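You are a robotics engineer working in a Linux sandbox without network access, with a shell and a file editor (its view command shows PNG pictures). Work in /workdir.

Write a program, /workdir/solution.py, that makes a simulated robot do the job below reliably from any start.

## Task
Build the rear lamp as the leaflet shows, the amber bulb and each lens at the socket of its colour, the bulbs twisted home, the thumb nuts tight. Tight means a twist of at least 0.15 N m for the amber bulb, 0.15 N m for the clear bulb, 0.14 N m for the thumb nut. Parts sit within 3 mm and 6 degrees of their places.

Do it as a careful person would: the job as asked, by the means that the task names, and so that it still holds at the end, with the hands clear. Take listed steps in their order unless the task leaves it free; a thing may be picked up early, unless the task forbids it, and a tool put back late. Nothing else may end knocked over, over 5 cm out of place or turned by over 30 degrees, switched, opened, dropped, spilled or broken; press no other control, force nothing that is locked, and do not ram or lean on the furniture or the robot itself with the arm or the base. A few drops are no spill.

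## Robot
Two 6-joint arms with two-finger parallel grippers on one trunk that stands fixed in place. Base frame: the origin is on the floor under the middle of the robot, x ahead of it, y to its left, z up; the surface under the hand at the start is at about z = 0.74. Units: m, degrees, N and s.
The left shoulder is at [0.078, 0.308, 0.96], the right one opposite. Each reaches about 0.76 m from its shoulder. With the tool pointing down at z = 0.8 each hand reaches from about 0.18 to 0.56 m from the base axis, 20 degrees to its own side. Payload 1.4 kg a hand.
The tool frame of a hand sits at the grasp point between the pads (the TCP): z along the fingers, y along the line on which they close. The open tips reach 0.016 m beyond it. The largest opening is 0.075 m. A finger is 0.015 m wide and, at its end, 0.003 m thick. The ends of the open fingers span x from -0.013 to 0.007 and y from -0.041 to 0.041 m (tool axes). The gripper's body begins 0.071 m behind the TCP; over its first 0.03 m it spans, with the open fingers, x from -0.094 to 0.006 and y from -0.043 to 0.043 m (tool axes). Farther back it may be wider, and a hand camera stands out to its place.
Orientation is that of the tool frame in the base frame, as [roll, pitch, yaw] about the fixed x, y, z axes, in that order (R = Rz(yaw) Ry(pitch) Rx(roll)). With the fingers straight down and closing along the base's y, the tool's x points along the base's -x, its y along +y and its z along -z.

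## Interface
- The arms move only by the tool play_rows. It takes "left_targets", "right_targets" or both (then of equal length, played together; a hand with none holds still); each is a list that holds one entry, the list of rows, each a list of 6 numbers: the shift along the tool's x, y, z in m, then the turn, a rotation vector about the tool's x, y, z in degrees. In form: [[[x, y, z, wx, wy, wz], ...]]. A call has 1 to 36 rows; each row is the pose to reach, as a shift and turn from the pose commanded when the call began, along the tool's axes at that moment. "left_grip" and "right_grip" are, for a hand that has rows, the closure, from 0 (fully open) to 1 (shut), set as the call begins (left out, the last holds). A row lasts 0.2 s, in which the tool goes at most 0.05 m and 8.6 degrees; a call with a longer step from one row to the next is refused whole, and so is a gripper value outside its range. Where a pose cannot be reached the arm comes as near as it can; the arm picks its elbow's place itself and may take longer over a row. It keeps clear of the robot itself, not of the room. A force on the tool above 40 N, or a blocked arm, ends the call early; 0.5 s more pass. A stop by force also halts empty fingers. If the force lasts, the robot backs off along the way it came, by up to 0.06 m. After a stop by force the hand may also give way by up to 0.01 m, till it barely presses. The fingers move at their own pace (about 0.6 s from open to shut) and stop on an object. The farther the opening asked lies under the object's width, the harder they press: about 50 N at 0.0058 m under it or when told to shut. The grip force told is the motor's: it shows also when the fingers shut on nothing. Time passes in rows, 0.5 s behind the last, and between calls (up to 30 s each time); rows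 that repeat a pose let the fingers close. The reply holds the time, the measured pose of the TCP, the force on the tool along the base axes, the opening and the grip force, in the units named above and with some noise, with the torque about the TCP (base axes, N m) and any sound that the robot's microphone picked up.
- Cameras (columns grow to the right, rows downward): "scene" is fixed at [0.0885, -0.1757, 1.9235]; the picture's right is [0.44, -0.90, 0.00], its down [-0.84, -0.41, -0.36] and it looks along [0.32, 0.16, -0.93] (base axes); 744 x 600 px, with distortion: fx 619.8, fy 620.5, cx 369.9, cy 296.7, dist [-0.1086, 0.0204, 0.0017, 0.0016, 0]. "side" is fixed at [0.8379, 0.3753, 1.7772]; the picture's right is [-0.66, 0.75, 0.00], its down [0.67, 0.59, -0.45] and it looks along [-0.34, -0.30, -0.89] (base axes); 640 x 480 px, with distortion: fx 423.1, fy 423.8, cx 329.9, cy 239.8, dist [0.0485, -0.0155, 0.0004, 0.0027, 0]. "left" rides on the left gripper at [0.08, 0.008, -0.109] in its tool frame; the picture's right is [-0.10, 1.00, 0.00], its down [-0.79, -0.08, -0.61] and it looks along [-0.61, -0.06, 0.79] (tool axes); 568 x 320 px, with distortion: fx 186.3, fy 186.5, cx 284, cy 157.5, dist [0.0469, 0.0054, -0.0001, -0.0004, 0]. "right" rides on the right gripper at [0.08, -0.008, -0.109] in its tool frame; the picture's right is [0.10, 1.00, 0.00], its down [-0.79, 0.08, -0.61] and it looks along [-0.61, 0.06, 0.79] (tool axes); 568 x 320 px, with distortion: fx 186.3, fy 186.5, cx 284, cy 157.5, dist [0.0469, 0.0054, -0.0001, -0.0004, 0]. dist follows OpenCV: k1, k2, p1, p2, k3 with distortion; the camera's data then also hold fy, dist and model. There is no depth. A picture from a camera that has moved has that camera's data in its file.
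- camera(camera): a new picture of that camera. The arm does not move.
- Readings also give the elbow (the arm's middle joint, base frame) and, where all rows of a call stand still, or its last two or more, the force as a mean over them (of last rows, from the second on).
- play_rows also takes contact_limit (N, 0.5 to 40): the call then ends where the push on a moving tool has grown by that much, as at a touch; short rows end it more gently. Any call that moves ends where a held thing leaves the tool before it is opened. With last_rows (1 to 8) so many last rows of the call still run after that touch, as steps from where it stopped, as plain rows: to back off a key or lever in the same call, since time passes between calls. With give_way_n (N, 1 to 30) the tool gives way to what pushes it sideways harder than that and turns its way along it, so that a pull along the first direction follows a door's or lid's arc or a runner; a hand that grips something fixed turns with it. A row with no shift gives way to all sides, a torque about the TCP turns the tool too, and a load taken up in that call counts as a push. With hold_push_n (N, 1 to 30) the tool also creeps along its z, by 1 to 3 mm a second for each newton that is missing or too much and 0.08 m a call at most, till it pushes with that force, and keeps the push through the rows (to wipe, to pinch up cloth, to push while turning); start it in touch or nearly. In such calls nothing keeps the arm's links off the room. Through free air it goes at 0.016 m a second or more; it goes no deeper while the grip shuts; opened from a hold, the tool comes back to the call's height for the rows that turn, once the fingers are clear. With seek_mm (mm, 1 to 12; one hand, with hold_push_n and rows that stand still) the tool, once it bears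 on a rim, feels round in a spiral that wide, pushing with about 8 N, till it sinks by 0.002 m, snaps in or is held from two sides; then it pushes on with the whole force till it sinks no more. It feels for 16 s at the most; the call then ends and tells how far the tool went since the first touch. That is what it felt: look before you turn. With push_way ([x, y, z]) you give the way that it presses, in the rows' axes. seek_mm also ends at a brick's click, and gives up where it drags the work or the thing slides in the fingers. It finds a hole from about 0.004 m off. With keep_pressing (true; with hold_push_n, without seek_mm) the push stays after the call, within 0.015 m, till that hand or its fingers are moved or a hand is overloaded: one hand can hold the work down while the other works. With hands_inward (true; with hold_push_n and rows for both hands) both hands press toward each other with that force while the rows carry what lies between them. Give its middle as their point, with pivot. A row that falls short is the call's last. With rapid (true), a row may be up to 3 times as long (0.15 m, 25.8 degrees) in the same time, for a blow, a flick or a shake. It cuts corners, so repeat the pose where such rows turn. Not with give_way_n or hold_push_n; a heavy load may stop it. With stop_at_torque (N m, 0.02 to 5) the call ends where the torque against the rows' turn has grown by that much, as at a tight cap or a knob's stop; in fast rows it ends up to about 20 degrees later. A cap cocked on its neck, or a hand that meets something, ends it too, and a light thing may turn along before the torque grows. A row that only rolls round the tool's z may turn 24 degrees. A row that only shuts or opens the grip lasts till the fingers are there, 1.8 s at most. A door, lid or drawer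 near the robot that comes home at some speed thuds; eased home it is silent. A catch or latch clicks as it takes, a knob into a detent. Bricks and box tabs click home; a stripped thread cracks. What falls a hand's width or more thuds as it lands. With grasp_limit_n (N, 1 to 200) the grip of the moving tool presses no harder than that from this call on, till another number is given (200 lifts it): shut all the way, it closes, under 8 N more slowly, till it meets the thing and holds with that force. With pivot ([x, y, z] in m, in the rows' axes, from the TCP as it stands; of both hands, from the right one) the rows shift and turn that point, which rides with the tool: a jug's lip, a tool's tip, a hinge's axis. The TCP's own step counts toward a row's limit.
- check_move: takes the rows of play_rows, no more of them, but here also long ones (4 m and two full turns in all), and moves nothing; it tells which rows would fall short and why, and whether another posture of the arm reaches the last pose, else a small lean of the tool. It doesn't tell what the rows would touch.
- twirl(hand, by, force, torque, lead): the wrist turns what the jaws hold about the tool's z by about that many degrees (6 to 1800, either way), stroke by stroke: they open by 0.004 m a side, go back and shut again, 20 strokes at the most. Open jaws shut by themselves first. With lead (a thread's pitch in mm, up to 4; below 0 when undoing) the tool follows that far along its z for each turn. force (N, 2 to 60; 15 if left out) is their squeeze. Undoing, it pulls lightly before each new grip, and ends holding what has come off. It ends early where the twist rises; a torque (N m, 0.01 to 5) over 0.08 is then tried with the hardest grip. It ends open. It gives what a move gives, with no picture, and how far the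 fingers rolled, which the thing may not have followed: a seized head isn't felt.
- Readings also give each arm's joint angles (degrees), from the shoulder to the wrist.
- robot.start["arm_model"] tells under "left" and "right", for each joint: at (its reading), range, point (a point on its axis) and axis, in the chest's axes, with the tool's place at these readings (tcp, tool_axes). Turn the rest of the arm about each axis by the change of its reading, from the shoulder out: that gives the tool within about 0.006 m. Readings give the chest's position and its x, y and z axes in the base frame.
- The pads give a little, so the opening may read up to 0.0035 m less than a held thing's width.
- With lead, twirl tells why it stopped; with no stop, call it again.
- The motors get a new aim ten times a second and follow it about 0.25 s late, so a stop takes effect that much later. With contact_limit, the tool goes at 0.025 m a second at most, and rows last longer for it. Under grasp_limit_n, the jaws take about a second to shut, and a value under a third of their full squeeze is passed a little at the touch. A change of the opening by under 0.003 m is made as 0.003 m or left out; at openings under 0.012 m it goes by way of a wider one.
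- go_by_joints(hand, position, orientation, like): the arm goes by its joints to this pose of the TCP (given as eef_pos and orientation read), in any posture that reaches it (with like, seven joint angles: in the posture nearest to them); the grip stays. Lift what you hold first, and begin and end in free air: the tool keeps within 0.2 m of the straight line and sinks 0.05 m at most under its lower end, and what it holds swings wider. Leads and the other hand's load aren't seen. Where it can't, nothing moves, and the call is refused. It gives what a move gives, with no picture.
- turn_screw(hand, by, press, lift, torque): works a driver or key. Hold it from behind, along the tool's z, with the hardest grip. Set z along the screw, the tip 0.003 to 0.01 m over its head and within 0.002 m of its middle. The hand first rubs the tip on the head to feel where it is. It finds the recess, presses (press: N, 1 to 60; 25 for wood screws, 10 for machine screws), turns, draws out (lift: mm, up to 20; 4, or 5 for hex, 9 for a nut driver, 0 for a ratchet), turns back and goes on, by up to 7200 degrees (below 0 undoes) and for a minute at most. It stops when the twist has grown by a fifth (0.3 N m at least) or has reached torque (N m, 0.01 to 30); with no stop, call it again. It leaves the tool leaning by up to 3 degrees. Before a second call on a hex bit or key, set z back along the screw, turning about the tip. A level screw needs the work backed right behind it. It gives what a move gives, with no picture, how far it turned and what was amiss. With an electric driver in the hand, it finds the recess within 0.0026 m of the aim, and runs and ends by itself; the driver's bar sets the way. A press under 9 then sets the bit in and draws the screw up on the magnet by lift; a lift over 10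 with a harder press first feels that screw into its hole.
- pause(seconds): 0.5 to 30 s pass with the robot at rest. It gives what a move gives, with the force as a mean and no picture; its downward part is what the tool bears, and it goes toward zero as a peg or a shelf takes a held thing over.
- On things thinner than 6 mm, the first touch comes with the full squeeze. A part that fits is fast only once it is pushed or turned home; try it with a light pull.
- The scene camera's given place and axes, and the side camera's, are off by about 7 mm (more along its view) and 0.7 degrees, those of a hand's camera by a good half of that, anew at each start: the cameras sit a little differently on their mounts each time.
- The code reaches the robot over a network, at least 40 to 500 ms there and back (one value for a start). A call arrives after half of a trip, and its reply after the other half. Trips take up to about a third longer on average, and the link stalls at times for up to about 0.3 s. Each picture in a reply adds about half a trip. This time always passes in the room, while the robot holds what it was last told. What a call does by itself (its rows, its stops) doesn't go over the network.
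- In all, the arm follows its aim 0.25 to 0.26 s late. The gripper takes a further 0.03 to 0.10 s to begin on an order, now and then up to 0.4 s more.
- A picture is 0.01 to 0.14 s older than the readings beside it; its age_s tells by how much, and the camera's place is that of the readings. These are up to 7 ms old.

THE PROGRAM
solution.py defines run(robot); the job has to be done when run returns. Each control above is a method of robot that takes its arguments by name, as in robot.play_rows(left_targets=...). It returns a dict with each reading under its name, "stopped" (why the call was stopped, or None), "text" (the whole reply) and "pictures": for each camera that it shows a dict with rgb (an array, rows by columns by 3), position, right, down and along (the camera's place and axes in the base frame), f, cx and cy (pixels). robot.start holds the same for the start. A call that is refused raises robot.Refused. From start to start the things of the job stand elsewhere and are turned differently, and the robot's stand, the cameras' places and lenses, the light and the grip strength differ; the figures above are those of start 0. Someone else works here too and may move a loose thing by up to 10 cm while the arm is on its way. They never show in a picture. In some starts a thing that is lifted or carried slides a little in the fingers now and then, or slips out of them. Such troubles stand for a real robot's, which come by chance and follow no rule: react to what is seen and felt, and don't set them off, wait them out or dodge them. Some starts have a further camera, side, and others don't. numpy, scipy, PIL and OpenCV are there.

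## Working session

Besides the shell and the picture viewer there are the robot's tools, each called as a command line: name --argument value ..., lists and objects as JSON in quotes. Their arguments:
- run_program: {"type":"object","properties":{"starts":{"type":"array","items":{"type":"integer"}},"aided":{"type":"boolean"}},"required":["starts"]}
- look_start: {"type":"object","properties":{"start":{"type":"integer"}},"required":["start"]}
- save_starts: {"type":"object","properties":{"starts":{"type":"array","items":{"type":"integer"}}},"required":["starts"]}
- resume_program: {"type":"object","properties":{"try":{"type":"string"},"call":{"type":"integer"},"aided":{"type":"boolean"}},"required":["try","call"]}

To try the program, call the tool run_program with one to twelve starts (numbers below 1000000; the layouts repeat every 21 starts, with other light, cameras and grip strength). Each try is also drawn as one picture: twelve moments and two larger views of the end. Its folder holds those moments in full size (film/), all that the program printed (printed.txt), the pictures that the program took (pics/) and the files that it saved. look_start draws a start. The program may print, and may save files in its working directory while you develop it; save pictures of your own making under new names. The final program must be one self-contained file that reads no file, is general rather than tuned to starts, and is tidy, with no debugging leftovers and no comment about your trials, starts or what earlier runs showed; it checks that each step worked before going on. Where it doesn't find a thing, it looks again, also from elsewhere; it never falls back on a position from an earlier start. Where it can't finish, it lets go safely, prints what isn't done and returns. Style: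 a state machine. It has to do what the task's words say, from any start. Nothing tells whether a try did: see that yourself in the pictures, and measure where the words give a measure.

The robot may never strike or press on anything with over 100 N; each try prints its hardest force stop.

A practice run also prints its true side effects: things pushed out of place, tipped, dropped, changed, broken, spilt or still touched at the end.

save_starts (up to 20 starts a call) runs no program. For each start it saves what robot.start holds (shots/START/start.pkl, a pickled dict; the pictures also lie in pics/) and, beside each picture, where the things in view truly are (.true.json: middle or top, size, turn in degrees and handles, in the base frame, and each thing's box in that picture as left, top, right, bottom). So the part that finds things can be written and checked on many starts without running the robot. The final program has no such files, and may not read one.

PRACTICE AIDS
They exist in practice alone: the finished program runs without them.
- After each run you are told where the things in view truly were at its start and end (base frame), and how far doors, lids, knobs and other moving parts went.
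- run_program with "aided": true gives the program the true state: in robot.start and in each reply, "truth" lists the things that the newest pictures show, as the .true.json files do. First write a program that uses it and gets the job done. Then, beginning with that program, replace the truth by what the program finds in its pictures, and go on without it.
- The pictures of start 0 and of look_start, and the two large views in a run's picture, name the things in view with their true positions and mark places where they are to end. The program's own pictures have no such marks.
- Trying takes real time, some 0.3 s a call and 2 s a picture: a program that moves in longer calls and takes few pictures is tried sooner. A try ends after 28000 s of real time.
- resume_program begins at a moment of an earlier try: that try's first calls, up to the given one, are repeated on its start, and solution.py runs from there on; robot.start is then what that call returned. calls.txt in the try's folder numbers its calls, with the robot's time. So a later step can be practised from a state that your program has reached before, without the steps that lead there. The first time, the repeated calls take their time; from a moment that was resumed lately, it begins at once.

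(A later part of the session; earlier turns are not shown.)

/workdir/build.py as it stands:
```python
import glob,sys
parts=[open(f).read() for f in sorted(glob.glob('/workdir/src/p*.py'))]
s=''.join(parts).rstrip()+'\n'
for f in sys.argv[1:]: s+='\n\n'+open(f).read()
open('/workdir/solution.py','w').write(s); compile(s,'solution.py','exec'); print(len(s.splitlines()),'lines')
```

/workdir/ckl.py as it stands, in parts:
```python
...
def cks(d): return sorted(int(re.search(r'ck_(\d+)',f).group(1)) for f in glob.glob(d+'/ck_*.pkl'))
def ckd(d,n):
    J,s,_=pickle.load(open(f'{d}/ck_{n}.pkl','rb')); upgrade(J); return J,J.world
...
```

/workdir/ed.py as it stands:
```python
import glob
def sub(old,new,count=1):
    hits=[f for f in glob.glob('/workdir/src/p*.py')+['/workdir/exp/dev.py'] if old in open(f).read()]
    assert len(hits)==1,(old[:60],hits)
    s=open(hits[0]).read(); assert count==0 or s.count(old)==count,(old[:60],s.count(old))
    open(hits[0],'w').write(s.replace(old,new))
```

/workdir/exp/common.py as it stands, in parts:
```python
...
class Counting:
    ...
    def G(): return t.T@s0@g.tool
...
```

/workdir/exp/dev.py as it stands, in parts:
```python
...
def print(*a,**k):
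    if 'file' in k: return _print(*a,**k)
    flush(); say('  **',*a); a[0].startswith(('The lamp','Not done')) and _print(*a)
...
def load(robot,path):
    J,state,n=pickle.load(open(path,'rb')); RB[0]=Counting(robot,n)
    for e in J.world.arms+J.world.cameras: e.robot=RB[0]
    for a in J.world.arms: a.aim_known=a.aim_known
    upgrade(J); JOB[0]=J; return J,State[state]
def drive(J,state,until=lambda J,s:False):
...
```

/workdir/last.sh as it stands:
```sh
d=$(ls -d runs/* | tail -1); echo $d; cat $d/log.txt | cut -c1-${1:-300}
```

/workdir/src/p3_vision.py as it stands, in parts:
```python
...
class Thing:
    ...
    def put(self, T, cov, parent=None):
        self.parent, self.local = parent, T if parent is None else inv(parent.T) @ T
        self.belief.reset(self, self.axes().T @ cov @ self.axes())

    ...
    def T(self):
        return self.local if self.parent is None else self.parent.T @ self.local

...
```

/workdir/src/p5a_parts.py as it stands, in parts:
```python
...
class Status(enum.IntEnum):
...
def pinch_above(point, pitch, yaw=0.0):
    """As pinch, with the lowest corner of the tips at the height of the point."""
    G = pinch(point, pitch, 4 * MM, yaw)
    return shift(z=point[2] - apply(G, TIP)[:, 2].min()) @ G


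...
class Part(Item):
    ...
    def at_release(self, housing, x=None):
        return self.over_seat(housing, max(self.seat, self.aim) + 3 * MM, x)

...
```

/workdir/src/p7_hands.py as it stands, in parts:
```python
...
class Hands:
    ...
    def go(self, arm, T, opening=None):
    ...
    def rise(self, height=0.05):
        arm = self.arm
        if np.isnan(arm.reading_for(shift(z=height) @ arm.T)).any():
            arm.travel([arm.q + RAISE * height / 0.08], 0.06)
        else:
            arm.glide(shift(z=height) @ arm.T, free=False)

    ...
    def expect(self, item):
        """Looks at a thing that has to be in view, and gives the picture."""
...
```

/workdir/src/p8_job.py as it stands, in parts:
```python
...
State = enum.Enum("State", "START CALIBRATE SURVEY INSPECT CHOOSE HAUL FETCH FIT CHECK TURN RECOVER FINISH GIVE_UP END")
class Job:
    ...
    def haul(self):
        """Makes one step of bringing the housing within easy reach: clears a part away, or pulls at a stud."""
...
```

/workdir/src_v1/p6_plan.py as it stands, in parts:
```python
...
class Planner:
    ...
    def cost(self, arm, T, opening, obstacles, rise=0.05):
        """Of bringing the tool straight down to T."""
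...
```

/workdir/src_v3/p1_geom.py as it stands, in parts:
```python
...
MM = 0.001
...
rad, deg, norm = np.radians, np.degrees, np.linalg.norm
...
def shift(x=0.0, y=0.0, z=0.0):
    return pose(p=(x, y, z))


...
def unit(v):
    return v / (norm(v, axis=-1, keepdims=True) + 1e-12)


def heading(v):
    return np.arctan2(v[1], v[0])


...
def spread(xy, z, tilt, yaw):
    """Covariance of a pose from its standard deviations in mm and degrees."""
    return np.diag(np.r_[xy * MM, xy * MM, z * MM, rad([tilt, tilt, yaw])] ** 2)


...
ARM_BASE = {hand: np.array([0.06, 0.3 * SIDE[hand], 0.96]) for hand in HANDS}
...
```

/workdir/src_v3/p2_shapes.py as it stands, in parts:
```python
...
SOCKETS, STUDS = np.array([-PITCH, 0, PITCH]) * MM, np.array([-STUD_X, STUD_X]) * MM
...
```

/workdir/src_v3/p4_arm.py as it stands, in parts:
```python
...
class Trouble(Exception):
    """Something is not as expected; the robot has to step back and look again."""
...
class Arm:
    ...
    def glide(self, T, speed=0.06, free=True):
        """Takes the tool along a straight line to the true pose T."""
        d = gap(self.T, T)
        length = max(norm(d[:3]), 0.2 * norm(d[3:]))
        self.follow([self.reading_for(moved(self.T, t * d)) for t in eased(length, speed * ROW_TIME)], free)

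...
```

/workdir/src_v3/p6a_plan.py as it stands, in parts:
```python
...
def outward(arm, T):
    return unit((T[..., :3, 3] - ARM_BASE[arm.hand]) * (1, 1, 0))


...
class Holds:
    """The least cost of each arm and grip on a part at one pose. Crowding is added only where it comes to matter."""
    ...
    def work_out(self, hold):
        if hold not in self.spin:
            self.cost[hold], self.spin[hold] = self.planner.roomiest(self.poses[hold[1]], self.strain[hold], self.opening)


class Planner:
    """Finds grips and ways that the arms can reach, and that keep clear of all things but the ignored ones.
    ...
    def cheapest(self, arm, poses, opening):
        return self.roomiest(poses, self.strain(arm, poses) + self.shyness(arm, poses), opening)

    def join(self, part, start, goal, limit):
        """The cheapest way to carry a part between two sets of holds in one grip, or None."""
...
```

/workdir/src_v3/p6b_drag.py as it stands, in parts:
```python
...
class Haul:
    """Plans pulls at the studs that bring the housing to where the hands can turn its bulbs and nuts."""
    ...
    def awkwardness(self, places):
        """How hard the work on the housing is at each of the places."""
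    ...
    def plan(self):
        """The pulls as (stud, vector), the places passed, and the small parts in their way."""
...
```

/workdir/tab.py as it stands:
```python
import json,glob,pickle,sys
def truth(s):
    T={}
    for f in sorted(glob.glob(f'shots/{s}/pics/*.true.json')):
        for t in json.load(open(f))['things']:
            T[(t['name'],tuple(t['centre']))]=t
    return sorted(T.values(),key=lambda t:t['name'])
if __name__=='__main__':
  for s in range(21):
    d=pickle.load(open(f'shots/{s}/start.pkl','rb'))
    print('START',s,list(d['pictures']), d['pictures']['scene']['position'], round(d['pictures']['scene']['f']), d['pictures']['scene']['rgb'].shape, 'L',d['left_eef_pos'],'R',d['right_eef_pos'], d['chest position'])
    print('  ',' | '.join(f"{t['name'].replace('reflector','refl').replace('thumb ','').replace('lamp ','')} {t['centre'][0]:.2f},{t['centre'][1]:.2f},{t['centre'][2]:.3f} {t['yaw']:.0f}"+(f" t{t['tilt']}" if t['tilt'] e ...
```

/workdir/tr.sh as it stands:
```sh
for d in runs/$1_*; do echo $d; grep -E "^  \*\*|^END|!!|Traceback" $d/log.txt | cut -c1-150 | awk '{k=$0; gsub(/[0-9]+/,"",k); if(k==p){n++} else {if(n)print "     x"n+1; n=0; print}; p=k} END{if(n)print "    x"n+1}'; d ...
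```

```bash
cd /workdir && cat t26.py; cat > t27.py <<'EOF'
from ckl import *
import tab
for s in range(21):
    t=tab.truth(s); t=t if isinstance(t,list) else list(t.values())
    o=[]
    for u in t:
        u=u[0] if isinstance(u,list) else u
        if u['name'] in('blue seal','chrome bezel'):
            c=np.array(u['centre']); y=rad(u['yaw']); ax=np.array([np.cos(y),np.sin(y),0])
            b=min(ARM_BASE.values(),key=lambda b:norm(b[:2]-c[:2])); d=(c-b)[:2]
            o.append(f"{u['name'][:5]} {c[0]:.3f} {c[1]:.3f} r{norm(d):.3f} ang{deg(np.arccos(abs(unit(d)@ax[:2]))):.0f} web{min(norm(d+k*.037*ax[:2]) for k in(1,-1)):.3f}")
    print(s,' | '.join(o))
EOF
python3 t27.py
```

```text
from ckl import *
d='runs/053_start5'; J,w=ckd(d,cks(d)[-1]); p=w.seal; a=w.arms[0]
print(p.T[:3,3]*1e3,deg(heading(p.T[:3,0])),a.errors[FOOT][:3]*1e3,ARM_BASE)
P=Planner(w,p,lenient=True)
for g,pit in zip(p.grips,np.repeat(range(-30,61,3),2)):
    for sp in p.spins:
        T=p.T@sp@g.tool; q=a.reading_for(T)
        if not np.isnan(q).any():
            c=gripper_cloud(27); e=c[:,2]>-.02
            print(pit,deg(q),'true',deg(inverse('left',T)),'cost',P.strain(a,T[None]),posture_cost(a,T,0),'tip %.1f rest %.1f'%(P.clearance(apply(T,c[e]))*1e3,P.clearance(apply(T,c[~e]))*1e3))
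print(deg(JOINT_LOW),deg(JOINT_HIGH))
import tab
for s in range(21):
    t=tab.truth(s); print(s,[(round(float(norm(np.array(u['centre'][:2])-(0.06,0.3*np.sign(u['centre'][1])))),3),u['yaw']) for u in t if u['name'] in('blue seal','chrome bezel')],end=' | ')
0 blue  0.650 0.306 r0.590 ang90 web0.591 | chrom 0.584 -0.371 r0.529 ang88 web0.529
1 blue  0.738 0.273 r0.679 ang70 web0.667 | chrom 0.691 -0.392 r0.638 ang82 web0.633
2 blue  0.730 0.322 r0.670 ang65 web0.656 | chrom 0.696 -0.328 r0.637 ang86 web0.635
3 blue  0.573 0.302 r0.513 ang87 web0.512 | chrom 0.555 -0.369 r0.500 ang85 web0.498
4 blue  0.674 0.225 r0.619 ang81 web0.614 | chrom 0.711 -0.487 r0.677 ang89 web0.678
5 blue  0.771 0.267 r0.712 ang67 web0.698 | chrom 0.665 -0.382 r0.611 ang77 web0.603
6 blue  0.692 0.356 r0.634 ang83 web0.631 | chrom 0.644 -0.377 r0.589 ang80 web0.584
7 blue  0.707 0.415 r0.657 ang75 web0.649 | chrom 0.688 -0.196 r0.637 ang83 web0.633
8 blue  0.585 0.369 r0.530 ang88 web0.529 | chrom 0.605 -0.386 r0.552 ang83 web0.548
9 blue  0.710 0.340 r0.651 ang80 web0.646 | chrom 0.730 -0.377 r0.674 ang87 web0.674
10 blue  0.605 0.237 r0.549 ang84 web0.546 | chrom 0.573 -0.462 r0.538 ang73 web0.529
11 blue  0.698 0.437 r0.653 ang75 web0.644 | chrom 0.673 -0.275 r0.614 ang87 web0.612
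12 blue  0.696 0.322 r0.636 ang80 web0.631 | chrom 0.706 -0.386 r0.652 ang89 web0.652
13 blue  0.592 0.439 r0.550 ang74 web0.541 | chrom 0.665 -0.278 r0.605 ang67 web0.592
14 blue  0.697 0.346 r0.639 ang67 web0.625 | chrom 0.668 -0.385 r0.614 ang79 web0.608
15 blue  0.668 0.393 r0.615 ang69 web0.603 | chrom 0.671 -0.201 r0.619 ang77 web0.612
16 blue  0.669 0.328 r0.610 ang85 web0.608 | chrom 0.701 -0.388 r0.647 ang88 web0.647
17 blue  0.595 0.324 r0.536 ang87 web0.535 | chrom 0.591 -0.367 r0.535 ang88 web0.535
18 blue  0.668 0.440 r0.624 ang75 web0.615 | chrom 0.680 -0.281 r0.620 ang78 web0.614
19 blue  0.712 0.371 r0.656 ang89 web0.656 | chrom 0.696 -0.381 r0.641 ang84 web0.638
20 blue  0.679 0.323 r0.619 ang86 web0.618 | chrom 0.686 -0.306 r0.626 ang84 web0.624
```

```bash
cd /workdir && sed -n 95,175p src/p1_geom.py; cat src/p6b_drag.py
```

```text
def heading(v):
    return np.arctan2(v[1], v[0])


def wrap(a):
    return (a + np.pi) % (2 * np.pi) - np.pi


def ramp(x, low, high):
    return np.clip((x - low) / (high - low), 0, 1)


def tilt_of(T):
    return np.arccos(np.clip(T[2, 2], -1, 1))


def spread(xy, z, tilt, yaw):
    """Covariance of a pose from its standard deviations in mm and degrees."""
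    return np.diag(np.r_[xy * MM, xy * MM, z * MM, rad([tilt, tilt, yaw])] ** 2)


def box(xs, ys, zs, step=1000):
    """Points on the faces of a box that is given in mm."""
    axes = [np.linspace(a, b, int(np.ceil((b - a) / step)) + 1) for a, b in (xs, ys, zs)]
    P = np.array(list(itertools.product(*axes)))
    return P[((P == P.min(0)) | (P == P.max(0))).any(1)] * MM


# ---------------------------------------------------------------- kinematics

HANDS = ("left", "right")
SIDE = {"left": 1, "right": -1}
ARM_BASE = {hand: np.array([0.06, 0.3 * SIDE[hand], 0.96]) for hand in HANDS}
SHOULDER, UPPER_ARM, FOREARM, WRIST, ELBOW_BEND = 0.02, 0.264, 0.25224, 0.074, rad(13.763)
WRIST_TO_TCP = np.array([0.044, 0.0, 0.1663])
JOINT_LOW = rad([-145, -85, 21, -85, -85, -115])
JOINT_HIGH = rad([145, 115, 170, 86, 85, 115])
OPENING = 0.075


def forward(hand, q):
    """Nominal tool pose, and the places of shoulder, elbow and both wrist joints."""
    R = rot_z(q[0])
    shoulder = ARM_BASE[hand] + R[:, 0] * SHOULDER
    elbow = shoulder + (R @ rot_y(q[1]))[:, 2] * UPPER_ARM
    pitch = elbow + (R @ rot_y(q[1] + q[2] - ELBOW_BEND))[:, 2] * FOREARM
    R = R @ rot_y(q[1] + q[2] + q[3])
    wrist = pitch + R[:, 2] * WRIST
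    R = R @ rot_x(q[4]) @ rot_z(q[5])
    return pose(R, wrist + R @ WRIST_TO_TCP), (shoulder, elbow, pitch, wrist)


def inverse(hand, T):
    """Nominal joint angles for a tool pose, or for a stack of them; NaN beyond the arm's length."""
    R = T[..., :3, :3]
    w = T[..., :3, 3] - R @ WRIST_TO_TCP - ARM_BASE[hand]
    swing = np.arctan2(w[..., 1], w[..., 0])
    c, s = np.cos(swing)[..., None], np.sin(swing)[..., None]
    ahead, across = c * R[..., 0, :] + s * R[..., 1, :], c * R[..., 1, :] - s * R[..., 0, :]
    pitch = np.arctan2(ahead[..., 2], R[..., 2, 2]) % (2 * np.pi)
    x = np.hypot(w[..., 0], w[..., 1]) - SHOULDER - WRIST * np.sin(pitch)
    z = w[..., 2] - WRIST * np.cos(pitch)
    c = (x * x + z * z - UPPER_ARM ** 2 - FOREARM ** 2) / (2 * UPPER_ARM * FOREARM)
    bend = np.arccos(np.where(np.abs(c) <= 1, c, np.nan))
    lift = np.arctan2(x, z) - np.arctan2(FOREARM * np.sin(bend), UPPER_ARM + FOREARM * c)
    elbow = bend + ELBOW_BEND
    return np.stack([swing, lift, elbow, pitch - lift - elbow, np.arcsin(np.clip(-across[..., 2], -1, 1)),
                     np.arctan2(across[..., 0], across[..., 1])], -1)


def pointing_down(yaw, lean=0.0, towards=0.0):
    """Tool axes with the camera looking along yaw, and the fingers leant by lean towards a heading."""
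    axis = np.array([np.sin(towards), -np.cos(towards), 0.0])
    return rot(axis * lean) @ rot_z(yaw) @ np.diag([-1.0, 1.0, -1.0])


# ---------------------------------------------------------------- planning where the housing goes

def place_of(T):
    return np.array([T[0, 3], T[1, 3], heading(T[:3, 0])])


def trailed(places, stud, pull):
    """Where the housing gets to when a stud is pulled by a vector: its other stud follows like a trailer's axle."""
    way, length = np.arctan2(pull[..., 1], pull[..., 0]), norm(pull, axis=-1)
    flip = np.where(stud > 0, 0, np.pi)
    off = 2 * np.arctan(np.tan(wrap(places[..., 2] + flip - way) / 2) * np.exp(-length / np.ptp(STUDS)))
    before, after = places[..., 2], way + off - flip
    return np.stack([places[..., 0] + pull[..., 0] + stud * (np.cos(before) - np.cos(after)),
                     places[..., 1] + pull[..., 1] + stud * (np.sin(before) - np.sin(after)), after], -1)


class Haul:
    """Plans pulls at the studs that bring the housing to where the hands can turn its bulbs and nuts."""
    AXES = np.array([(x, 0, 0) for x in np.r_[STUDS, SOCKETS]])
    DISCS = np.array([(x, y, 0) for x in np.linspace(-0.128, 0.128, 7) for y in (-0.015, 0.015)]
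                     + [(0.108, 0.029, 0), (-0.108, -0.029, 0)])
    PULLS = np.array([(s * np.cos(a), s * np.sin(a)) for a in rad(np.arange(0, 360, 15))
                      for s in (0.025, 0.05, 0.08, 0.11, 0.15, 0.2, 0.26)])
    PULL_COST, CLEARING_COST = 1.2, 1.5

    def __init__(self, world):
        self.world, self.here, self.planner = world, place_of(world.housing.T), Planner(world)
        loose = [t for t in world.things(world.housing) if t.parent is None]
        self.small = [t for t in loose if t in world.small_parts]
        self.floor = Floor([t.cloud() for t in loose if t not in self.small])
        self.bases = np.array([apply(arm.foot(arm.errors), ARM_BASE[arm.hand])[:2] for arm in world.arms])
        self.plates = [(plate, self.holds(plate)) for plate in (world.seal, world.bezel) if plate.parent is None]

    def holds(self, plate):
        """The grips in which a plate can be picked up: cost, arm and tool."""
        planner = Planner(self.world, plate, self.world.housing, *self.small)
        found = [(grip.cost + planner.cheapest(arm, plate.T @ plate.spins @ grip.tool, plate.opening)[0], arm, grip.tool)
                 for arm in self.world.arms for grip in plate.grips]
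        return [hold for hold in found if hold[0] < np.inf]

    def reach(self, P):
        return norm(P[..., None, :2] - self.bases, axis=-1)

    def awkwardness(self, places):
        """How hard the work on the housing is at each of the places."""
        axes = at_places(self.AXES, places)
        cost = np.interp(self.reach(axes).min(-1), (0.18, 0.25, 0.45, 0.48, 0.51, 0.54, 0.9), (5, 0, 0, 0.4, 2, 6, 20))
        cost = cost.sum(-1) + 0.6 * ramp(axes[:, :2, 0] - self.world.edges[0], 0.07, 0.015).sum(-1)
        for plate, holds in self.plates:
            if holds:
                goals = np.array([on_bench(*place, plate.aim) for place in places])[:, None] @ END_FOR_END
                ways = np.min([hold + self.planner.strain(arm, goals @ tool).min(1) for hold, arm, tool in holds], 0)
                cost += np.minimum(ways - min(hold[0] for hold in holds), 10)
        return cost

    def nearness(self, places):
        """How far the housing keeps from fixed things and from the front edge, and from each small part."""
        fixed = self.floor.room(at_places(self.DISCS, places)).min(-1) - 0.025
        edge = at_places(self.AXES[:2], places)[..., 0].min(-1) - self.world.edges[0] - 0.012
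        d = np.array([t.middle()[:2] for t in self.small]).reshape(-1, 2) - places[..., None, :2]
        c, s = np.cos(places[..., 2:]), np.sin(places[..., 2:])
        out = np.maximum(np.abs([c * d[..., 0] + s * d[..., 1], c * d[..., 1] - s * d[..., 0]])
                         - np.reshape((0.128, 0.02), (2,) + (1,) * places.ndim), 0)
        return np.minimum(fixed, edge), norm(out, axis=0) - 0.025 - np.array([t.shape.radius for t in self.small])

    def plan(self):
        """The pulls as (stud, vector), the places passed, and the small parts in their way."""
        room, rooms = self.nearness(self.here)
        tightest, nearest = min(room - 3 * MM, 4 * MM), np.minimum(rooms - 3 * MM, 12 * MM)
        beam = [(0.0, self.here, np.zeros(len(self.small), bool), [])]
        best = (self.awkwardness(self.here[None])[0], beam[0])
        moves = [(stud, pull) for stud in STUDS for pull in self.PULLS]
        studs, pulls = (np.array(column) for column in zip(*moves))
        for _ in range(4):
            grown = {}
            for cost, place, blockers, way in beam:
                start = at_places(self.AXES[:2], place)[(studs > 0).astype(int), :2]
                ends = self.reach(np.array([start, start + pulls]))
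                reach = np.where(ends.min(0) > 0.22, ends.max(0), np.inf).min(-1)
                push = -(pulls * (start - place[:2])).sum(1) / STUDS[1]
                passed = trailed(place, studs[:, None], pulls[:, None] * np.linspace(0.125, 1, 8)[:, None])
                room, rooms = self.nearness(passed)
                hit = blockers | (rooms < nearest).any(1)
                costs = (cost + self.PULL_COST + self.CLEARING_COST * (hit.sum(1) - blockers.sum()) + 2 * norm(pulls, axis=1)
                         + 2 * ramp(reach, 0.58, 0.67) + 15 * np.maximum(push, 0) + 2 * ramp(room, 0.022, 0).mean(1))
                for i in np.nonzero((reach < 0.67) & (push < 0.09) & (room.min(1) > tightest) & (costs < best[0]))[0]:
                    key = tuple(np.round(passed[i, -1] / (0.02, 0.02, 0.12)))
                    if key not in grown or costs[i] < grown[key][0]:
                        grown[key] = costs[i], passed[i, -1], hit[i], way + [(*moves[i], passed[i])]
            if not grown:
                break
            nodes = list(grown.values())
            totals = np.array([node[0] for node in nodes]) + self.awkwardness(np.array([node[1] for node in nodes]))
            beam = [nodes[i] for i in np.argsort(totals)[:80]]
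            best = min(best, (totals.min(), beam[0]), key=lambda option: option[0])
        _, _, blockers, way = best[1]
        return way, [t for t, hit in zip(self.small, blockers) if hit]
```

```bash
cd /workdir && cat > e_1.py <<'EOF'
from ed import sub
sub('''        way, blockers = Haul(self.world).plan()
''','''        haul = Haul(self.world)
        for plate, holds in haul.plates:
            if not holds and plate.moves < 2:
                plate.moves += 1
                self.hands.draw_near(plate)
                return State.CHOOSE
        way, blockers = haul.plan()
''')
sub('''        """Makes one step of bringing the housing within easy reach: clears a part away, or pulls at a stud."""''',
'''        """Makes one step of bringing the long parts within easy reach: draws a plate nearer, clears a small part
        away, or pulls at a stud."""''')
sub('''    # Hauling the housing

''','''    # Hauling

    def draw_near(self, plate):
        """Hooks the shut fingertips into a hole of a plate that lies too far to be gripped, and draws it nearer."""
        planner = Planner(self.world, plate, lenient=True)

        def tool(arm, x, pitch):
            hole = plate.T @ shift(x, 0, -5 * MM)
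            return pinch_above(hole[:3, 3] - outward(arm, hole) * 8 * MM, pitch, heading(outward(arm, hole)))

        ways = list(itertools.product(self.world.arms, SOCKETS, range(0, 61, 3)))
        costs = [planner.cheapest(way[0], tool(*way)[None], 0)[0] for way in ways]
        if min(costs) == np.inf:
            raise Trouble(f"the {plate.name} lies out of reach")
        arm, *_ = way = ways[np.argmin(costs)]
        self.go(arm, shift(z=0.04) @ tool(*way), 0)
        self.expect(plate)
        plate.status, back = Status.SPOTTED, -outward(arm, tool(*way))
        arm.glide(tool(*way), 0.04, free=False)
        for distance in (45 * MM, 35 * MM):
            arm.glide(shift(*back * distance) @ tool(*way), 0.03, free=False)
        plate.put(shift(*back * 20 * MM) @ plate.T, spread(10, 0.3, 0.2, 6))
        self.rise()

''')
sub('''            goals = [self.world.rests[part].T @ shift(z=part.raised)]
''','''            goals = [self.world.rests[part].T @ shift(0, y * MM, part.raised) for y in (0, 20, -20)]
''')
EOF
python3 e_1.py; grep -n "^[A-Z]" runs/053_start5/log.txt | head -30
```

```text
1:START  @0 t0
2:CALIBRATE  @6 t10
13:SURVEY  @30 t62
14:INSPECT housing @30 t62
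16:INSPECT clear lens @33 t68
18:INSPECT red lens @35 t71
20:INSPECT amber lens @37 t73
22:INSPECT bezel @39 t76
24:INSPECT reflector @41 t79
26:INSPECT clear bulb @45 t91
28:INSPECT amber bulb @47 t96
30:INSPECT clear bulb @49 t103
32:INSPECT reflector @51 t104
34:INSPECT reflector @53 t110
36:INSPECT seal @55 t114
38:HAUL reflector @57 t119
48:HAUL reflector @75 t151
52:INSPECT housing @86 t174
54:HAUL reflector @89 t177
58:INSPECT housing @102 t199
60:HAUL reflector @105 t202
61:FETCH reflector @105 t202
68:FIT reflector @120 t235
73:CHECK reflector @131 t257
77:FETCH reflector @136 t261
84:FIT reflector @146 t279
89:CHECK reflector @157 t304
93:FETCH reflector @162 t308
100:FIT reflector @172 t326
105:CHECK reflector @185 t352
```

```bash
cd /workdir && cat > exp/y.py <<'EOF'
def run(robot):
    J,state=load(robot,'/workdir/runs/053_start5/ck_57.pkl'); J.setbacks=0
    drive(J,state,lambda J,s:J.pulls>0 or J.setbacks>2 or s is State.FETCH)
EOF
python3 build.py exp/dev.py exp/y.py
```

```text
2705 lines
```

resume_program --try "runs/053_start5" --call 57 --aided true

```text
start 5: the program ran to its end; ended at 203 s after 49 calls; force stops 0; side effects: none; picture: runs/056_start5/film.png
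truly, at the start (base frame, m): lamp housing middle [0.561, -0.042, 0.764], turned -148.0 degrees; reflector bowl middle [0.564, 0.414, 0.756], turned -112.0 degrees; amber lens middle [0.462, -0.534, 0.759], turned -139.0 degrees; reflector bowl middle [0.465, 0.425, 0.756], turned 161.0 degrees; red lens middle [0.432, -0.276, 0.759], turned 1.0 degrees; reflector bowl middle [0.588, 0.16, 0.764], turned -151.0 degrees; clear lens middle [0.548, -0.26, 0.759], turned -97.0 degrees; blue seal middle [0.771, 0.267, 0.758], turned -116.0 degrees; chrome bezel middle [0.665, -0.382, 0.76], turned -85.0 degrees; amber bulb middle [0.367, 0.244, 0.751], turned 101.0 degrees; clear bulb middle [0.363, 0.176, 0.751], turned 93.0 degrees; clear bulb middle [0.456, 0.273, 0.769], turned -99.0 degrees; thumb nut middle [0.435, -0.364, 0.747], turned -122.0 degrees; thumb nut middle [0.506, -0.365, 0.747], turned -41.0 degrees; bulb block middle [0.447, 0.216, 0.748], turned -99.0 degrees; reflector block middle [0.566, 0.273, 0.747], turned -85.0 degrees
truly, at the end (base frame, m): lamp housing middle [0.472, -0.192, 0.764], turned -124.0 degrees; reflector bowl middle [0.564, 0.414, 0.756], turned -112.0 degrees; amber lens middle [0.462, -0.534, 0.759], turned -139.0 degrees; reflector bowl middle [0.465, 0.425, 0.756], turned 161.0 degrees; red lens middle [0.419, -0.438, 0.759], turned -30.0 degrees; reflector bowl middle [0.588, 0.16, 0.764], turned -151.0 degrees; clear lens middle [0.548, -0.26, 0.759], turned -97.0 degrees; blue seal middle [0.745, 0.263, 0.758], turned -126.0 degrees; chrome bezel middle [0.665, -0.382, 0.76], turned -85.0 degrees; amber bulb middle [0.367, 0.244, 0.751], turned 101.0 degrees; clear bulb middle [0.363, 0.176, 0.751], turned 93.0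 degrees; clear bulb middle [0.456, 0.273, 0.769], turned -99.0 degrees; thumb nut middle [0.435, -0.364, 0.747], turned -122.0 degrees; thumb nut middle [0.506, -0.365, 0.747], turned -41.0 degrees; bezel rest middle [0.665, -0.382, 0.748], turned -85.0 degrees
setbacks 0
```

```bash
cd /workdir && sh last.sh 200; head -12 $(ls -d runs/* | tail -1)/trace.txt | cut -c1-200
```

```text
runs/056_start5
HAUL reflector @57 t0
  L60 seal 0.91/626e[3,0,0]
INSPECT seal @64 t131
  L67 seal 0.98/436e[2,1,0]
HAUL reflector @67 t133
  L70 seal 0.90/575e[2,0,0]
INSPECT seal @74 t145
  L77 refl? 0.62/188e[3,1,0] | seal 0.97/439e[1,2,0]
HAUL reflector @77 t148
  pick red lens [ 435.2 -276.1  758.9] right cost 0.6 lean 0 pitch 0 -> [ 424. -438.  740.]
  L82 housing 0.91/115e[1,-1,0] | bezel 0.82/79e[2,2,-1] | clear lens 0.82/90e[4,0,1] | nut 1.00/46e[4,0,0] | nut 1.00/37e[4,0,0] | red lens 0.85/150e[4,0,0]
  L84 housing 0.90/143e[2,-1,0] | bezel 0.90/84e[3,1,-1] | clear lens 0.88/95e[4,0,1] | nut 1.00/54e[4,0,0] | nut 1.00/40e[4,0,0] | red lens 0.86/174e[4,0,0]
  settled [ 1.5 -0.1  1.1] 0
  shut 56.9 22.2 z28
  L89 red lens 0.87/122e[4,0,0]t1/1
  L91 amber lens 0.87/52e[7,-1,0] | clear lens 0.83/124e[4,0,1] | nut 1.00/45e[4,0,0] | nut 1.00/28e[4,0,0] | red lens 0.82/122e[6,-1,0]t1/1
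  release red lens off [0. 0. 0.] tilt 0.6 F [-0.5  0.9  2.1]
  L95 bezel? 0.67/47e[4,1,-1] | clear lens 0.83/122e[5,0,1] | nut 1.00/44e[6,0,0] | nut 1.00/24e[6,0,0] | red lens 0.86~0.86/156e[7,-1,0]
HAUL reflector @95 t181
  pull -0.138 [ -51.8 -193.2]
  L98 bezel 0.81/167e[4,1,-1] | clear lens 0.76/116e[5,0,1] | housing 0.93/133e[3,-1,0]
  shut 5.2 21.1 z55
END CHOOSE calls 106 t 202.8 real 33 cpu 6 setbacks 0
58 l open go tcp [674.7 269.8 113.5] inH [260.2 201.2 113.7] lag  w 0.0 38.6 [-0.6 -0.9 -0.6] -0.03
59 l travel go tcp [723.4 203.7  65.3] inH [266.8 119.2  65.7] lag  w 0.0 38.2 [-8.1  1.2  1.3] 0.0
61 l glide draw_near tcp [725.4 204.2  30.5] inH [268.8 118.6  30.9] lag  w 0.0 38.8 [-0.4  0.3  2.2] -0.1
62 l glide draw_near tcp [685.9 210.1  32.9] inH [238.4 144.4  33.2] lag  w 0.0 38.8 [ 7.4 -0.8 -1.5] -0.05
63 l glide draw_near tcp [690.7 209.6  29.7] inH [242.2 141.4  30. ] lag  w 0.0 38.5 [-7.7  1.2  2.2] -0.06
64 l glide rise tcp [690.3 209.5  73.9] inH [241.6 141.6  74.2] lag  w 0.0 38.8 [-0.9  0.2 -3. ] -0.05
65 l open go tcp [689.7 209.3  73.4] inH [241.  141.8  73.7] lag  w 74.4 0.1 [-1.6  0.2 -0.5] 0.0
66 l travel go tcp [658.2 272.5 116.1] inH [247.5 212.1 116.2] lag  w 74.4 0.1 [ 7.6 -1.1 -1.2] 0.03
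68 l open go tcp [655.5 273.3 114.7] inH [246.  213.2 114.9] lag  w 0.0 36.2 [-2.1  0.6 -1.2] 0.01
69 l travel go tcp [702.  205.   65.5] inH [249.5 130.6  65.8] lag  w 0.0 35.4 [-10.    1.5   1.3] 0.01
71 l glide draw_near tcp [705.3 204.7  29.6] inH [252.2 128.2  30. ] lag  w 0.0 35.5 [-0.8 -0.6  1.9] 0.08
72 l glide draw_near tcp [667.2 210.1  33.2] inH [222.7 153.   33.4] lag  w 0.0 35.3 [ 7.7 -2.1 -1.9] 0.02
```

```bash
cd /workdir && python3 build.py exp/dev.py && rm -rf src_v4 && cp -r src src_v4
```

```text
2700 lines
```

run_program --starts '[5,12,13,14,15,16]' --aided true

```text
start 5: the program ran to its end; ended at 771 s after 403 calls; force stops 0; side effects: none; picture: runs/057_start5/film.png
truly, at the start (base frame, m): lamp housing middle [0.561, -0.042, 0.764], turned -148.0 degrees; reflector bowl middle [0.564, 0.414, 0.756], turned -112.0 degrees; amber lens middle [0.462, -0.534, 0.759], turned -139.0 degrees; reflector bowl middle [0.465, 0.425, 0.756], turned 161.0 degrees; red lens middle [0.432, -0.276, 0.759], turned 1.0 degrees; reflector bowl middle [0.588, 0.16, 0.764], turned -151.0 degrees; clear lens middle [0.548, -0.26, 0.759], turned -97.0 degrees; blue seal middle [0.771, 0.267, 0.758], turned -116.0 degrees; chrome bezel middle [0.665, -0.382, 0.76], turned -85.0 degrees; amber bulb middle [0.367, 0.244, 0.751], turned 101.0 degrees; clear bulb middle [0.363, 0.176, 0.751], turned 93.0 degrees; clear bulb middle [0.456, 0.273, 0.769], turned -99.0 degrees; thumb nut middle [0.435, -0.364, 0.747], turned -122.0 degrees; thumb nut middle [0.506, -0.365, 0.747], turned -41.0 degrees; bulb block middle [0.447, 0.216, 0.748], turned -99.0 degrees; reflector block middle [0.566, 0.273, 0.747], turned -85.0 degrees
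truly, at the end (base frame, m): lamp housing middle [0.416, -0.075, 0.764], turned -92.0 degrees; reflector bowl middle [0.409, -0.074, 0.764], turned 173.0 degrees; amber lens middle [0.462, -0.534, 0.759], turned -139.0 degrees; reflector bowl middle [0.411, -0.001, 0.764], turned 49.0 degrees; red lens middle [0.418, -0.437, 0.759], turned -18.0 degrees; reflector bowl middle [0.406, -0.149, 0.764], turned 177.0 degrees; clear lens middle [0.548, -0.26, 0.759], turned -97.0 degrees; blue seal middle [0.741, 0.263, 0.758], turned -128.0 degrees; chrome bezel middle [0.665, -0.382, 0.76], turned -85.0 degrees; amber bulb middle [0.412, -0.001, 0.777], turned 93.0 degrees; clear bulb middle [0.406, -0.149, 0.777], turned 94.0 degrees; clear bulb middle [0.409, -0.075, 0.777], turned 109.0 degrees; thumb nut middle [0.435, -0.364, 0.747], turned -122.0 degrees; thumb nut middle [0.506, -0.365, 0.747], turned -41.0 degrees; reflector block middle [0.566, 0.273, 0.747], turned -85.0 degrees; seal rest middle [0.753, 0.264, 0.748], turned -122.0 degrees
setbacks 16

start 12: the program ran to its end; ended at 698 s after 334 calls; force stops 0; side effects: none; picture: runs/057_start12/film.png
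truly, at the start (base frame, m): lamp housing middle [0.606, -0.104, 0.764], turned -173.0 degrees; reflector bowl middle [0.45, 0.501, 0.756], turned -88.0 degrees; amber lens middle [0.545, -0.444, 0.759], turned -135.0 degrees; reflector bowl middle [0.701, 0.019, 0.756], turned -122.0 degrees; red lens middle [0.578, -0.244, 0.759], turned -90.0 degrees; reflector bowl middle [0.543, 0.096, 0.756], turned -83.0 degrees; clear lens middle [0.468, -0.316, 0.759], turned -89.0 degrees; blue seal middle [0.696, 0.322, 0.758], turned -98.0 degrees; chrome bezel middle [0.706, -0.386, 0.76], turned -97.0 degrees; amber bulb middle [0.418, 0.225, 0.751], turned -179.0 degrees; clear bulb middle [0.45, 0.136, 0.751], turned 97.0 degrees; clear bulb middle [0.425, 0.307, 0.751], turned 73.0 degrees; thumb nut middle [0.561, -0.312, 0.747], turned 140.0 degrees; thumb nut middle [0.422, -0.432, 0.747], turned 2.0 degrees; bulb block middle [0.483, 0.276, 0.748], turned -90.0 degrees; reflector block middle [0.578, 0.306, 0.747], turned -90.0 degrees
truly, at the end (base frame, m): lamp housing middle [0.456, -0.086, 0.764], turned -90.0 degrees; reflector bowl middle [0.45, -0.012, 0.764], turned -157.0 degrees; amber lens middle [0.545, -0.444, 0.759], turned -135.0 degrees; reflector bowl middle [0.727, 0.03, 0.756], turned -35.0 degrees; red lens middle [0.473, -0.545, 0.759], turned -130.0 degrees; reflector bowl middle [0.45, -0.086, 0.764], turned -102.0 degrees; clear lens middle [0.48, -0.384, 0.759], turned -99.0 degrees; blue seal middle [0.696, 0.322, 0.758], turned -98.0 degrees; chrome bezel middle [0.688, -0.381, 0.76], turned -86.0 degrees; amber bulb middle [0.418, 0.225, 0.751], turned -179.0 degrees; clear bulb middle [0.45, 0.136, 0.751], turned 97.0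 degrees; clear bulb middle [0.425, 0.307, 0.751], turned 73.0 degrees; thumb nut middle [0.561, -0.312, 0.747], turned 140.0 degrees; thumb nut middle [0.422, -0.432, 0.747], turned 2.0 degrees; leaflet middle [0.919, -0.012, 0.873], turned -97.0 degrees; seal rest middle [0.696, 0.322, 0.748], turned -98.0 degrees
setbacks 18

start 13: the program ran to its end; ended at 2193 s after 1047 calls; force stops 0; side effects: none; picture: runs/057_start13/film.png
truly, at the start (base frame, m): lamp housing middle [0.513, 0.175, 0.764], turned -179.0 degrees; reflector bowl middle [0.477, 0.399, 0.764], turned 70.0 degrees; amber lens middle [0.426, -0.369, 0.759], turned -73.0 degrees; reflector bowl middle [0.388, 0.558, 0.756], turned 80.0 degrees; red lens middle [0.459, -0.042, 0.759], turned -63.0 degrees; reflector bowl middle [0.542, 0.06, 0.756], turned -5.0 degrees; clear lens middle [0.46, -0.227, 0.759], turned -86.0 degrees; blue seal middle [0.592, 0.439, 0.758], turned -91.0 degrees; chrome bezel middle [0.665, -0.278, 0.76], turned -111.0 degrees; amber bulb middle [0.29, 0.346, 0.749], turned 123.0 degrees; clear bulb middle [0.309, 0.237, 0.751], turned -95.0 degrees; clear bulb middle [0.32, 0.434, 0.751], turned -65.0 degrees; thumb nut middle [0.365, -0.116, 0.747], turned 112.0 degrees; thumb nut middle [0.395, -0.286, 0.747], turned 179.0 degrees; bulb block middle [0.383, 0.376, 0.748], turned -90.0 degrees; reflector block middle [0.5, 0.443, 0.747], turned -91.0 degrees
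truly, at the end (base frame, m): lamp housing middle [0.437, 0.097, 0.764], turned -154.0 degrees; amber lens middle [0.501, 0.134, 0.791], turned 73.0 degrees; red lens middle [0.435, 0.102, 0.791], turned -17.0 degrees; clear lens middle [0.369, 0.072, 0.791], turned -45.0 degrees; blue seal middle [0.434, 0.103, 0.771], turned -155.0 degrees; chrome bezel middle [0.435, 0.103, 0.779], turned 26.0 degrees; thumb nut middle [0.31, 0.043, 0.789], turned 126.0 degrees; thumb nut middle [0.33, 0.068, 0.791], turned 168.0 degrees; bezel rest middle [0.664, -0.278, 0.748], turned -111.0 degrees; fuse carton middle [0.488, -0.746, 0.75], turned -93.0 degrees; spark plug carton middle [0.413, -0.741, 0.751], turned -86.0 degrees; bulb block middle [0.383, 0.376, 0.748], turned -90.0 degrees; hose clip carton middle [0.568, -0.741, 0.752], turned -88.0 degrees
setbacks 15

start 14: the program ran to its end; ended at 2030 s after 887 calls; force stops 0; side effects: none; picture: runs/057_start14/film.png
truly, at the start (base frame, m): lamp housing middle [0.575, -0.014, 0.764], turned -90.0 degrees; reflector bowl middle [0.453, 0.475, 0.756], turned 128.0 degrees; amber lens middle [0.513, -0.51, 0.759], turned 3.0 degrees; reflector bowl middle [0.531, 0.336, 0.764], turned -83.0 degrees; red lens middle [0.44, -0.117, 0.759], turned -26.0 degrees; reflector bowl middle [0.701, -0.015, 0.756], turned -122.0 degrees; clear lens middle [0.548, -0.348, 0.759], turned 28.0 degrees; blue seal middle [0.697, 0.346, 0.758], turned -63.0 degrees; chrome bezel middle [0.668, -0.385, 0.76], turned -87.0 degrees; amber bulb middle [0.378, 0.235, 0.751], turned -53.0 degrees; clear bulb middle [0.435, 0.021, 0.751], turned 159.0 degrees; clear bulb middle [0.367, 0.351, 0.751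], turned -45.0 degrees; thumb nut middle [0.388, -0.271, 0.747], turned 120.0 degrees; thumb nut middle [0.445, -0.452, 0.747], turned -158.0 degrees; bulb block middle [0.433, 0.276, 0.748], turned -90.0 degrees; reflector block middle [0.53, 0.299, 0.747], turned -98.0 degrees
truly, at the end (base frame, m): lamp housing middle [0.448, -0.1, 0.764], turned -74.0 degrees; reflector bowl middle [0.421, -0.03, 0.764], turned 30.0 degrees; amber lens middle [0.421, -0.031, 0.791], turned 79.0 degrees; red lens middle [0.442, -0.102, 0.791], turned -11.0 degrees; reflector bowl middle [0.461, -0.173, 0.764], turned -61.0 degrees; clear lens middle [0.462, -0.173, 0.791], turned -6.0 degrees; blue seal middle [0.441, -0.102, 0.771], turned -74.0 degrees; chrome bezel middle [0.442, -0.102, 0.779], turned -74.0 degrees; amber bulb middle [0.421, -0.031, 0.777], turned 101.0 degrees; clear bulb middle [0.441, -0.102, 0.777], turned 31.0 degrees; clear bulb middle [0.461, -0.173, 0.777], turned -179.0 degrees; thumb nut middle [0.478, -0.235, 0.789], turned 151.0 degrees; thumb nut middle [0.404, 0.031, 0.789], turned 138.0 degrees
The lamp is built.
setbacks 4

start 15: the program ran to its end; ended at 957 s after 508 calls; force stops 0; side effects: none; picture: runs/057_start15/film.png
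truly, at the start (base frame, m): lamp housing middle [0.463, 0.107, 0.764], turned 117.0 degrees; reflector bowl middle [0.513, 0.578, 0.76], turned -85.0 degrees; amber lens middle [0.484, -0.357, 0.759], turned -118.0 degrees; reflector bowl middle [0.486, 0.442, 0.76], turned -107.0 degrees; red lens middle [0.478, -0.131, 0.759], turned -121.0 degrees; reflector bowl middle [0.661, 0.042, 0.756], turned -123.0 degrees; clear lens middle [0.538, -0.251, 0.759], turned 165.0 degrees; blue seal middle [0.668, 0.393, 0.758], turned -102.0 degrees; chrome bezel middle [0.671, -0.201, 0.76], turned -94.0 degrees; amber bulb middle [0.433, 0.376, 0.769], turned -90.0 degrees; clear bulb middle [0.373, 0.369, 0.751], turned -29.0 degrees; clear bulb middle [0.383, 0.451, 0.751], turned 48.0 degrees; thumb nut middle [0.396, -0.113, 0.747], turned -129.0 degrees; thumb nut middle [0.384, -0.16, 0.747], turned 89.0 degrees; bulb block middle [0.433, 0.376, 0.748], turned -90.0 degrees; reflector block middle [0.538, 0.439, 0.747], turned -95.0 degrees
truly, at the end (base frame, m): lamp housing middle [0.414, 0.07, 0.764], turned 95.0 degrees; reflector bowl middle [0.513, 0.578, 0.76], turned -85.0 degrees; amber lens middle [0.484, -0.357, 0.759], turned -118.0 degrees; reflector bowl middle [0.415, 0.145, 0.764], turned 141.0 degrees; red lens middle [0.478, -0.131, 0.759], turned -121.0 degrees; reflector bowl middle [0.421, 0.071, 0.764], turned -139.0 degrees; clear lens middle [0.538, -0.251, 0.759], turned 165.0 degrees; blue seal middle [0.668, 0.393, 0.758], turned -102.0 degrees; chrome bezel middle [0.671, -0.201, 0.76], turned -94.0 degrees; amber bulb middle [0.433, 0.376, 0.769], turned -90.0 degrees; clear bulb middle [0.373, 0.369, 0.751], turned -29.0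 degrees; clear bulb middle [0.383, 0.451, 0.751], turned 48.0 degrees; thumb nut middle [0.396, -0.113, 0.747], turned -129.0 degrees; thumb nut middle [0.384, -0.16, 0.747], turned 89.0 degrees; bezel rest middle [0.671, -0.201, 0.748], turned -94.0 degrees; fuse carton middle [0.538, -0.746, 0.75], turned -93.0 degrees
setbacks 17

start 16: the program ran to its end; ended at 2119 s after 989 calls; force stops 0; side effects: none; picture: runs/057_start16/film.png
truly, at the start (base frame, m): lamp housing middle [0.639, -0.003, 0.764], turned -91.0 degrees; reflector bowl middle [0.488, 0.406, 0.756], turned 115.0 degrees; amber lens middle [0.512, -0.443, 0.759], turned 21.0 degrees; reflector bowl middle [0.469, -0.06, 0.756], turned 65.0 degrees; red lens middle [0.562, -0.248, 0.759], turned -4.0 degrees; reflector bowl middle [0.494, 0.105, 0.756], turned -169.0 degrees; clear lens middle [0.554, -0.341, 0.759], turned -94.0 degrees; blue seal middle [0.669, 0.328, 0.758], turned -92.0 degrees; chrome bezel middle [0.701, -0.388, 0.76], turned -96.0 degrees; amber bulb middle [0.491, 0.253, 0.769], turned -92.0 degrees; clear bulb middle [0.424, 0.181, 0.751], turned 140.0 degrees; clear bulb middle [0.42, 0.303, 0.751], turned 139.0 degrees; thumb nut middle [0.547, -0.149, 0.747], turned -106.0 degrees; thumb nut middle [0.486, -0.254, 0.747], turned 125.0 degrees; bulb block middle [0.491, 0.253, 0.748], turned -92.0 degrees; reflector block middle [0.578, 0.306, 0.747], turned -90.0 degrees
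truly, at the end (base frame, m): lamp housing middle [0.461, -0.024, 0.764], turned -97.0 degrees; reflector bowl middle [0.462, 0.05, 0.764], turned 57.0 degrees; amber lens middle [0.462, 0.049, 0.791], turned 86.0 degrees; reflector bowl middle [0.454, -0.024, 0.764], turned 65.0 degrees; red lens middle [0.454, -0.024, 0.791], turned 7.0 degrees; reflector bowl middle [0.444, -0.097, 0.764], turned 154.0 degrees; clear lens middle [0.445, -0.096, 0.791], turned -40.0 degrees; blue seal middle [0.454, -0.023, 0.771], turned -97.0 degrees; chrome bezel middle [0.454, -0.024, 0.779], turned -97.0 degrees; amber bulb middle [0.462, 0.05, 0.777], turned 90.0 degrees; clear bulb middle [0.445, -0.097, 0.777], turned 88.0 degrees; clear bulb middle [0.454, -0.023, 0.777], turned 108.0 degrees; thumb nut middle [0.47, 0.114, 0.789], turned 169.0 degrees; thumb nut middle [0.438, -0.16, 0.789], turned 113.0 degrees
The lamp is built.
setbacks 4
```

```bash
cd /workdir; sh tr.sh 057
```

```text
runs/057_start12
  ** fetch: the reflector is not where it was
     x5
  ** fetch: the grip on the reflector is 0 mm wide
  ** fetch: there is no way to bring the reflector to its seat
     x3
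END RECOVER calls 334 t 697.7 real 421 cpu 154 setbacks 18
runs/057_start13
  ** fetch: the amber lens is not where it was
  ** turn: the grip on the seated thumb nut is 14 mm wide
  ** fetch: the thumb nut is not where it was
     x2
  ** fetch: the grip on the thumb nut is 13 mm wide
  ** fetch: the thumb nut is not where it was
END SURVEY calls 1047 t 2191.7 real 1212 cpu 154 setbacks 15
runs/057_start14
  ** fetch: there is no way to bring the clear bulb to its seat
  ** The lamp is built.
END END calls 887 t 2029.3 real 1362 cpu 134 setbacks 4
runs/057_start15
  ** fetch: the reflector is not where it was
     x2
END SURVEY calls 508 t 956.5 real 574 cpu 191 setbacks 17
runs/057_start16
  ** fit: the right arm cannot reach that far
  ** fit: there is no way to bring the thumb nut to its seat
  ** fit: the right arm cannot reach that far
  ** fit: there is no way to bring the thumb nut to its seat
  ** The lamp is built.
END END calls 989 t 2118.9 real 1465 cpu 132 setbacks 4
runs/057_start5
  ** fetch: there is no way to bring the seal to its seat
     x4
END RECOVER calls 403 t 770.6 real 421 cpu 85 setbacks 16
```

```bash
cd /workdir && grep -n "^[A-Z]\|pull\|\*\*" runs/057_start5/log.txt | tail -32 | cut -c1-160; cat > t28.py <<'EOF'
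from ckl import *
d='runs/057_start5'; J,w=ckd(d,cks(d)[-1]); p=w.seal; a=w.arms[0]
print(p.T[:3,3]*1e3,deg(heading(p.T[:3,0])),w.housing.T[:3,3]*1e3,deg(heading(w.housing.T[:3,0])))
for len_ in(False,True):
    P=Planner(w,p,lenient=len_)
    S=Holds(P,p,p.T); G=Holds(P,p,p.at_release(w.housing,0),True)
    for k in range(len(p.grips)):
        for ai in(0,1):
            if S.cost[ai,k]<np.inf:
                s0=S.cost[ai,k]; g0=G.cost[ai,k]; S.work_out((ai,k)); G.work_out((ai,k)); print(len_,ai,-30+3*(k//2),k%2,'start',round(s0,1),round(S.cost[ai,k],1),'goal',round(g0,1),round(G.cost[ai,k],1))
H=Haul(w); print([(p.name,len(h)) for p,h in H.plates]); print(H.awkwardness(H.here[None])); print([(s,v) for s,v,_ in H.plan()[0]],J.pulls)
EOF
python3 t28.py
```

```text
110:FIT reflector @193 t357
116:CHECK reflector @205 t381
120:FETCH amber bulb @208 t383
127:FIT clear bulb @220 t408
135:TURN clear bulb @232 t434
141:FETCH amber bulb @252 t467
151:FETCH amber bulb @270 t503
158:FIT amber bulb @281 t524
171:TURN amber bulb @303 t576
177:FETCH clear bulb @322 t612
187:FETCH clear bulb @340 t650
194:FIT clear bulb @350 t670
201:TURN clear bulb @364 t703
207:FETCH seal @383 t735
208:  ** fetch: there is no way to bring the seal to its seat
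209:RECOVER seal @383 t735
210:INSPECT housing @385 t738
212:INSPECT seal @388 t741
214:HAUL seal @395 t757
215:FETCH seal @395 t757
216:  ** fetch: there is no way to bring the seal to its seat
217:RECOVER seal @395 t757
218:INSPECT seal @397 t760
220:HAUL seal @399 t764
221:FETCH seal @399 t764
222:  ** fetch: there is no way to bring the seal to its seat
223:RECOVER seal @399 t764
224:INSPECT seal @401 t768
226:HAUL seal @403 t771
227:FETCH seal @403 t771
228:  ** fetch: there is no way to bring the seal to its seat
229:END RECOVER calls 403 t 770.6 real 421 cpu 85 setbacks 16
[743.8 263.5 756.7] 52.79275923504269 [411.  -76.2 740. ] 88.22840981893651
False 0 54 0 start 2.4 inf goal 8.7 9.9
False 0 57 0 start 2.4 inf goal 9.3 10.5
False 0 60 0 start 2.9 inf goal 9.9 11.1
True 0 51 0 start 3.5 inf goal 8.1 9.3
True 0 54 0 start 2.4 inf goal 8.7 9.9
True 0 57 0 start 2.4 inf goal 9.3 10.5
True 0 60 0 start 2.9 inf goal 9.9 11.1
[('seal', 0), ('bezel', 15)]
[0.1]
[] 2
```

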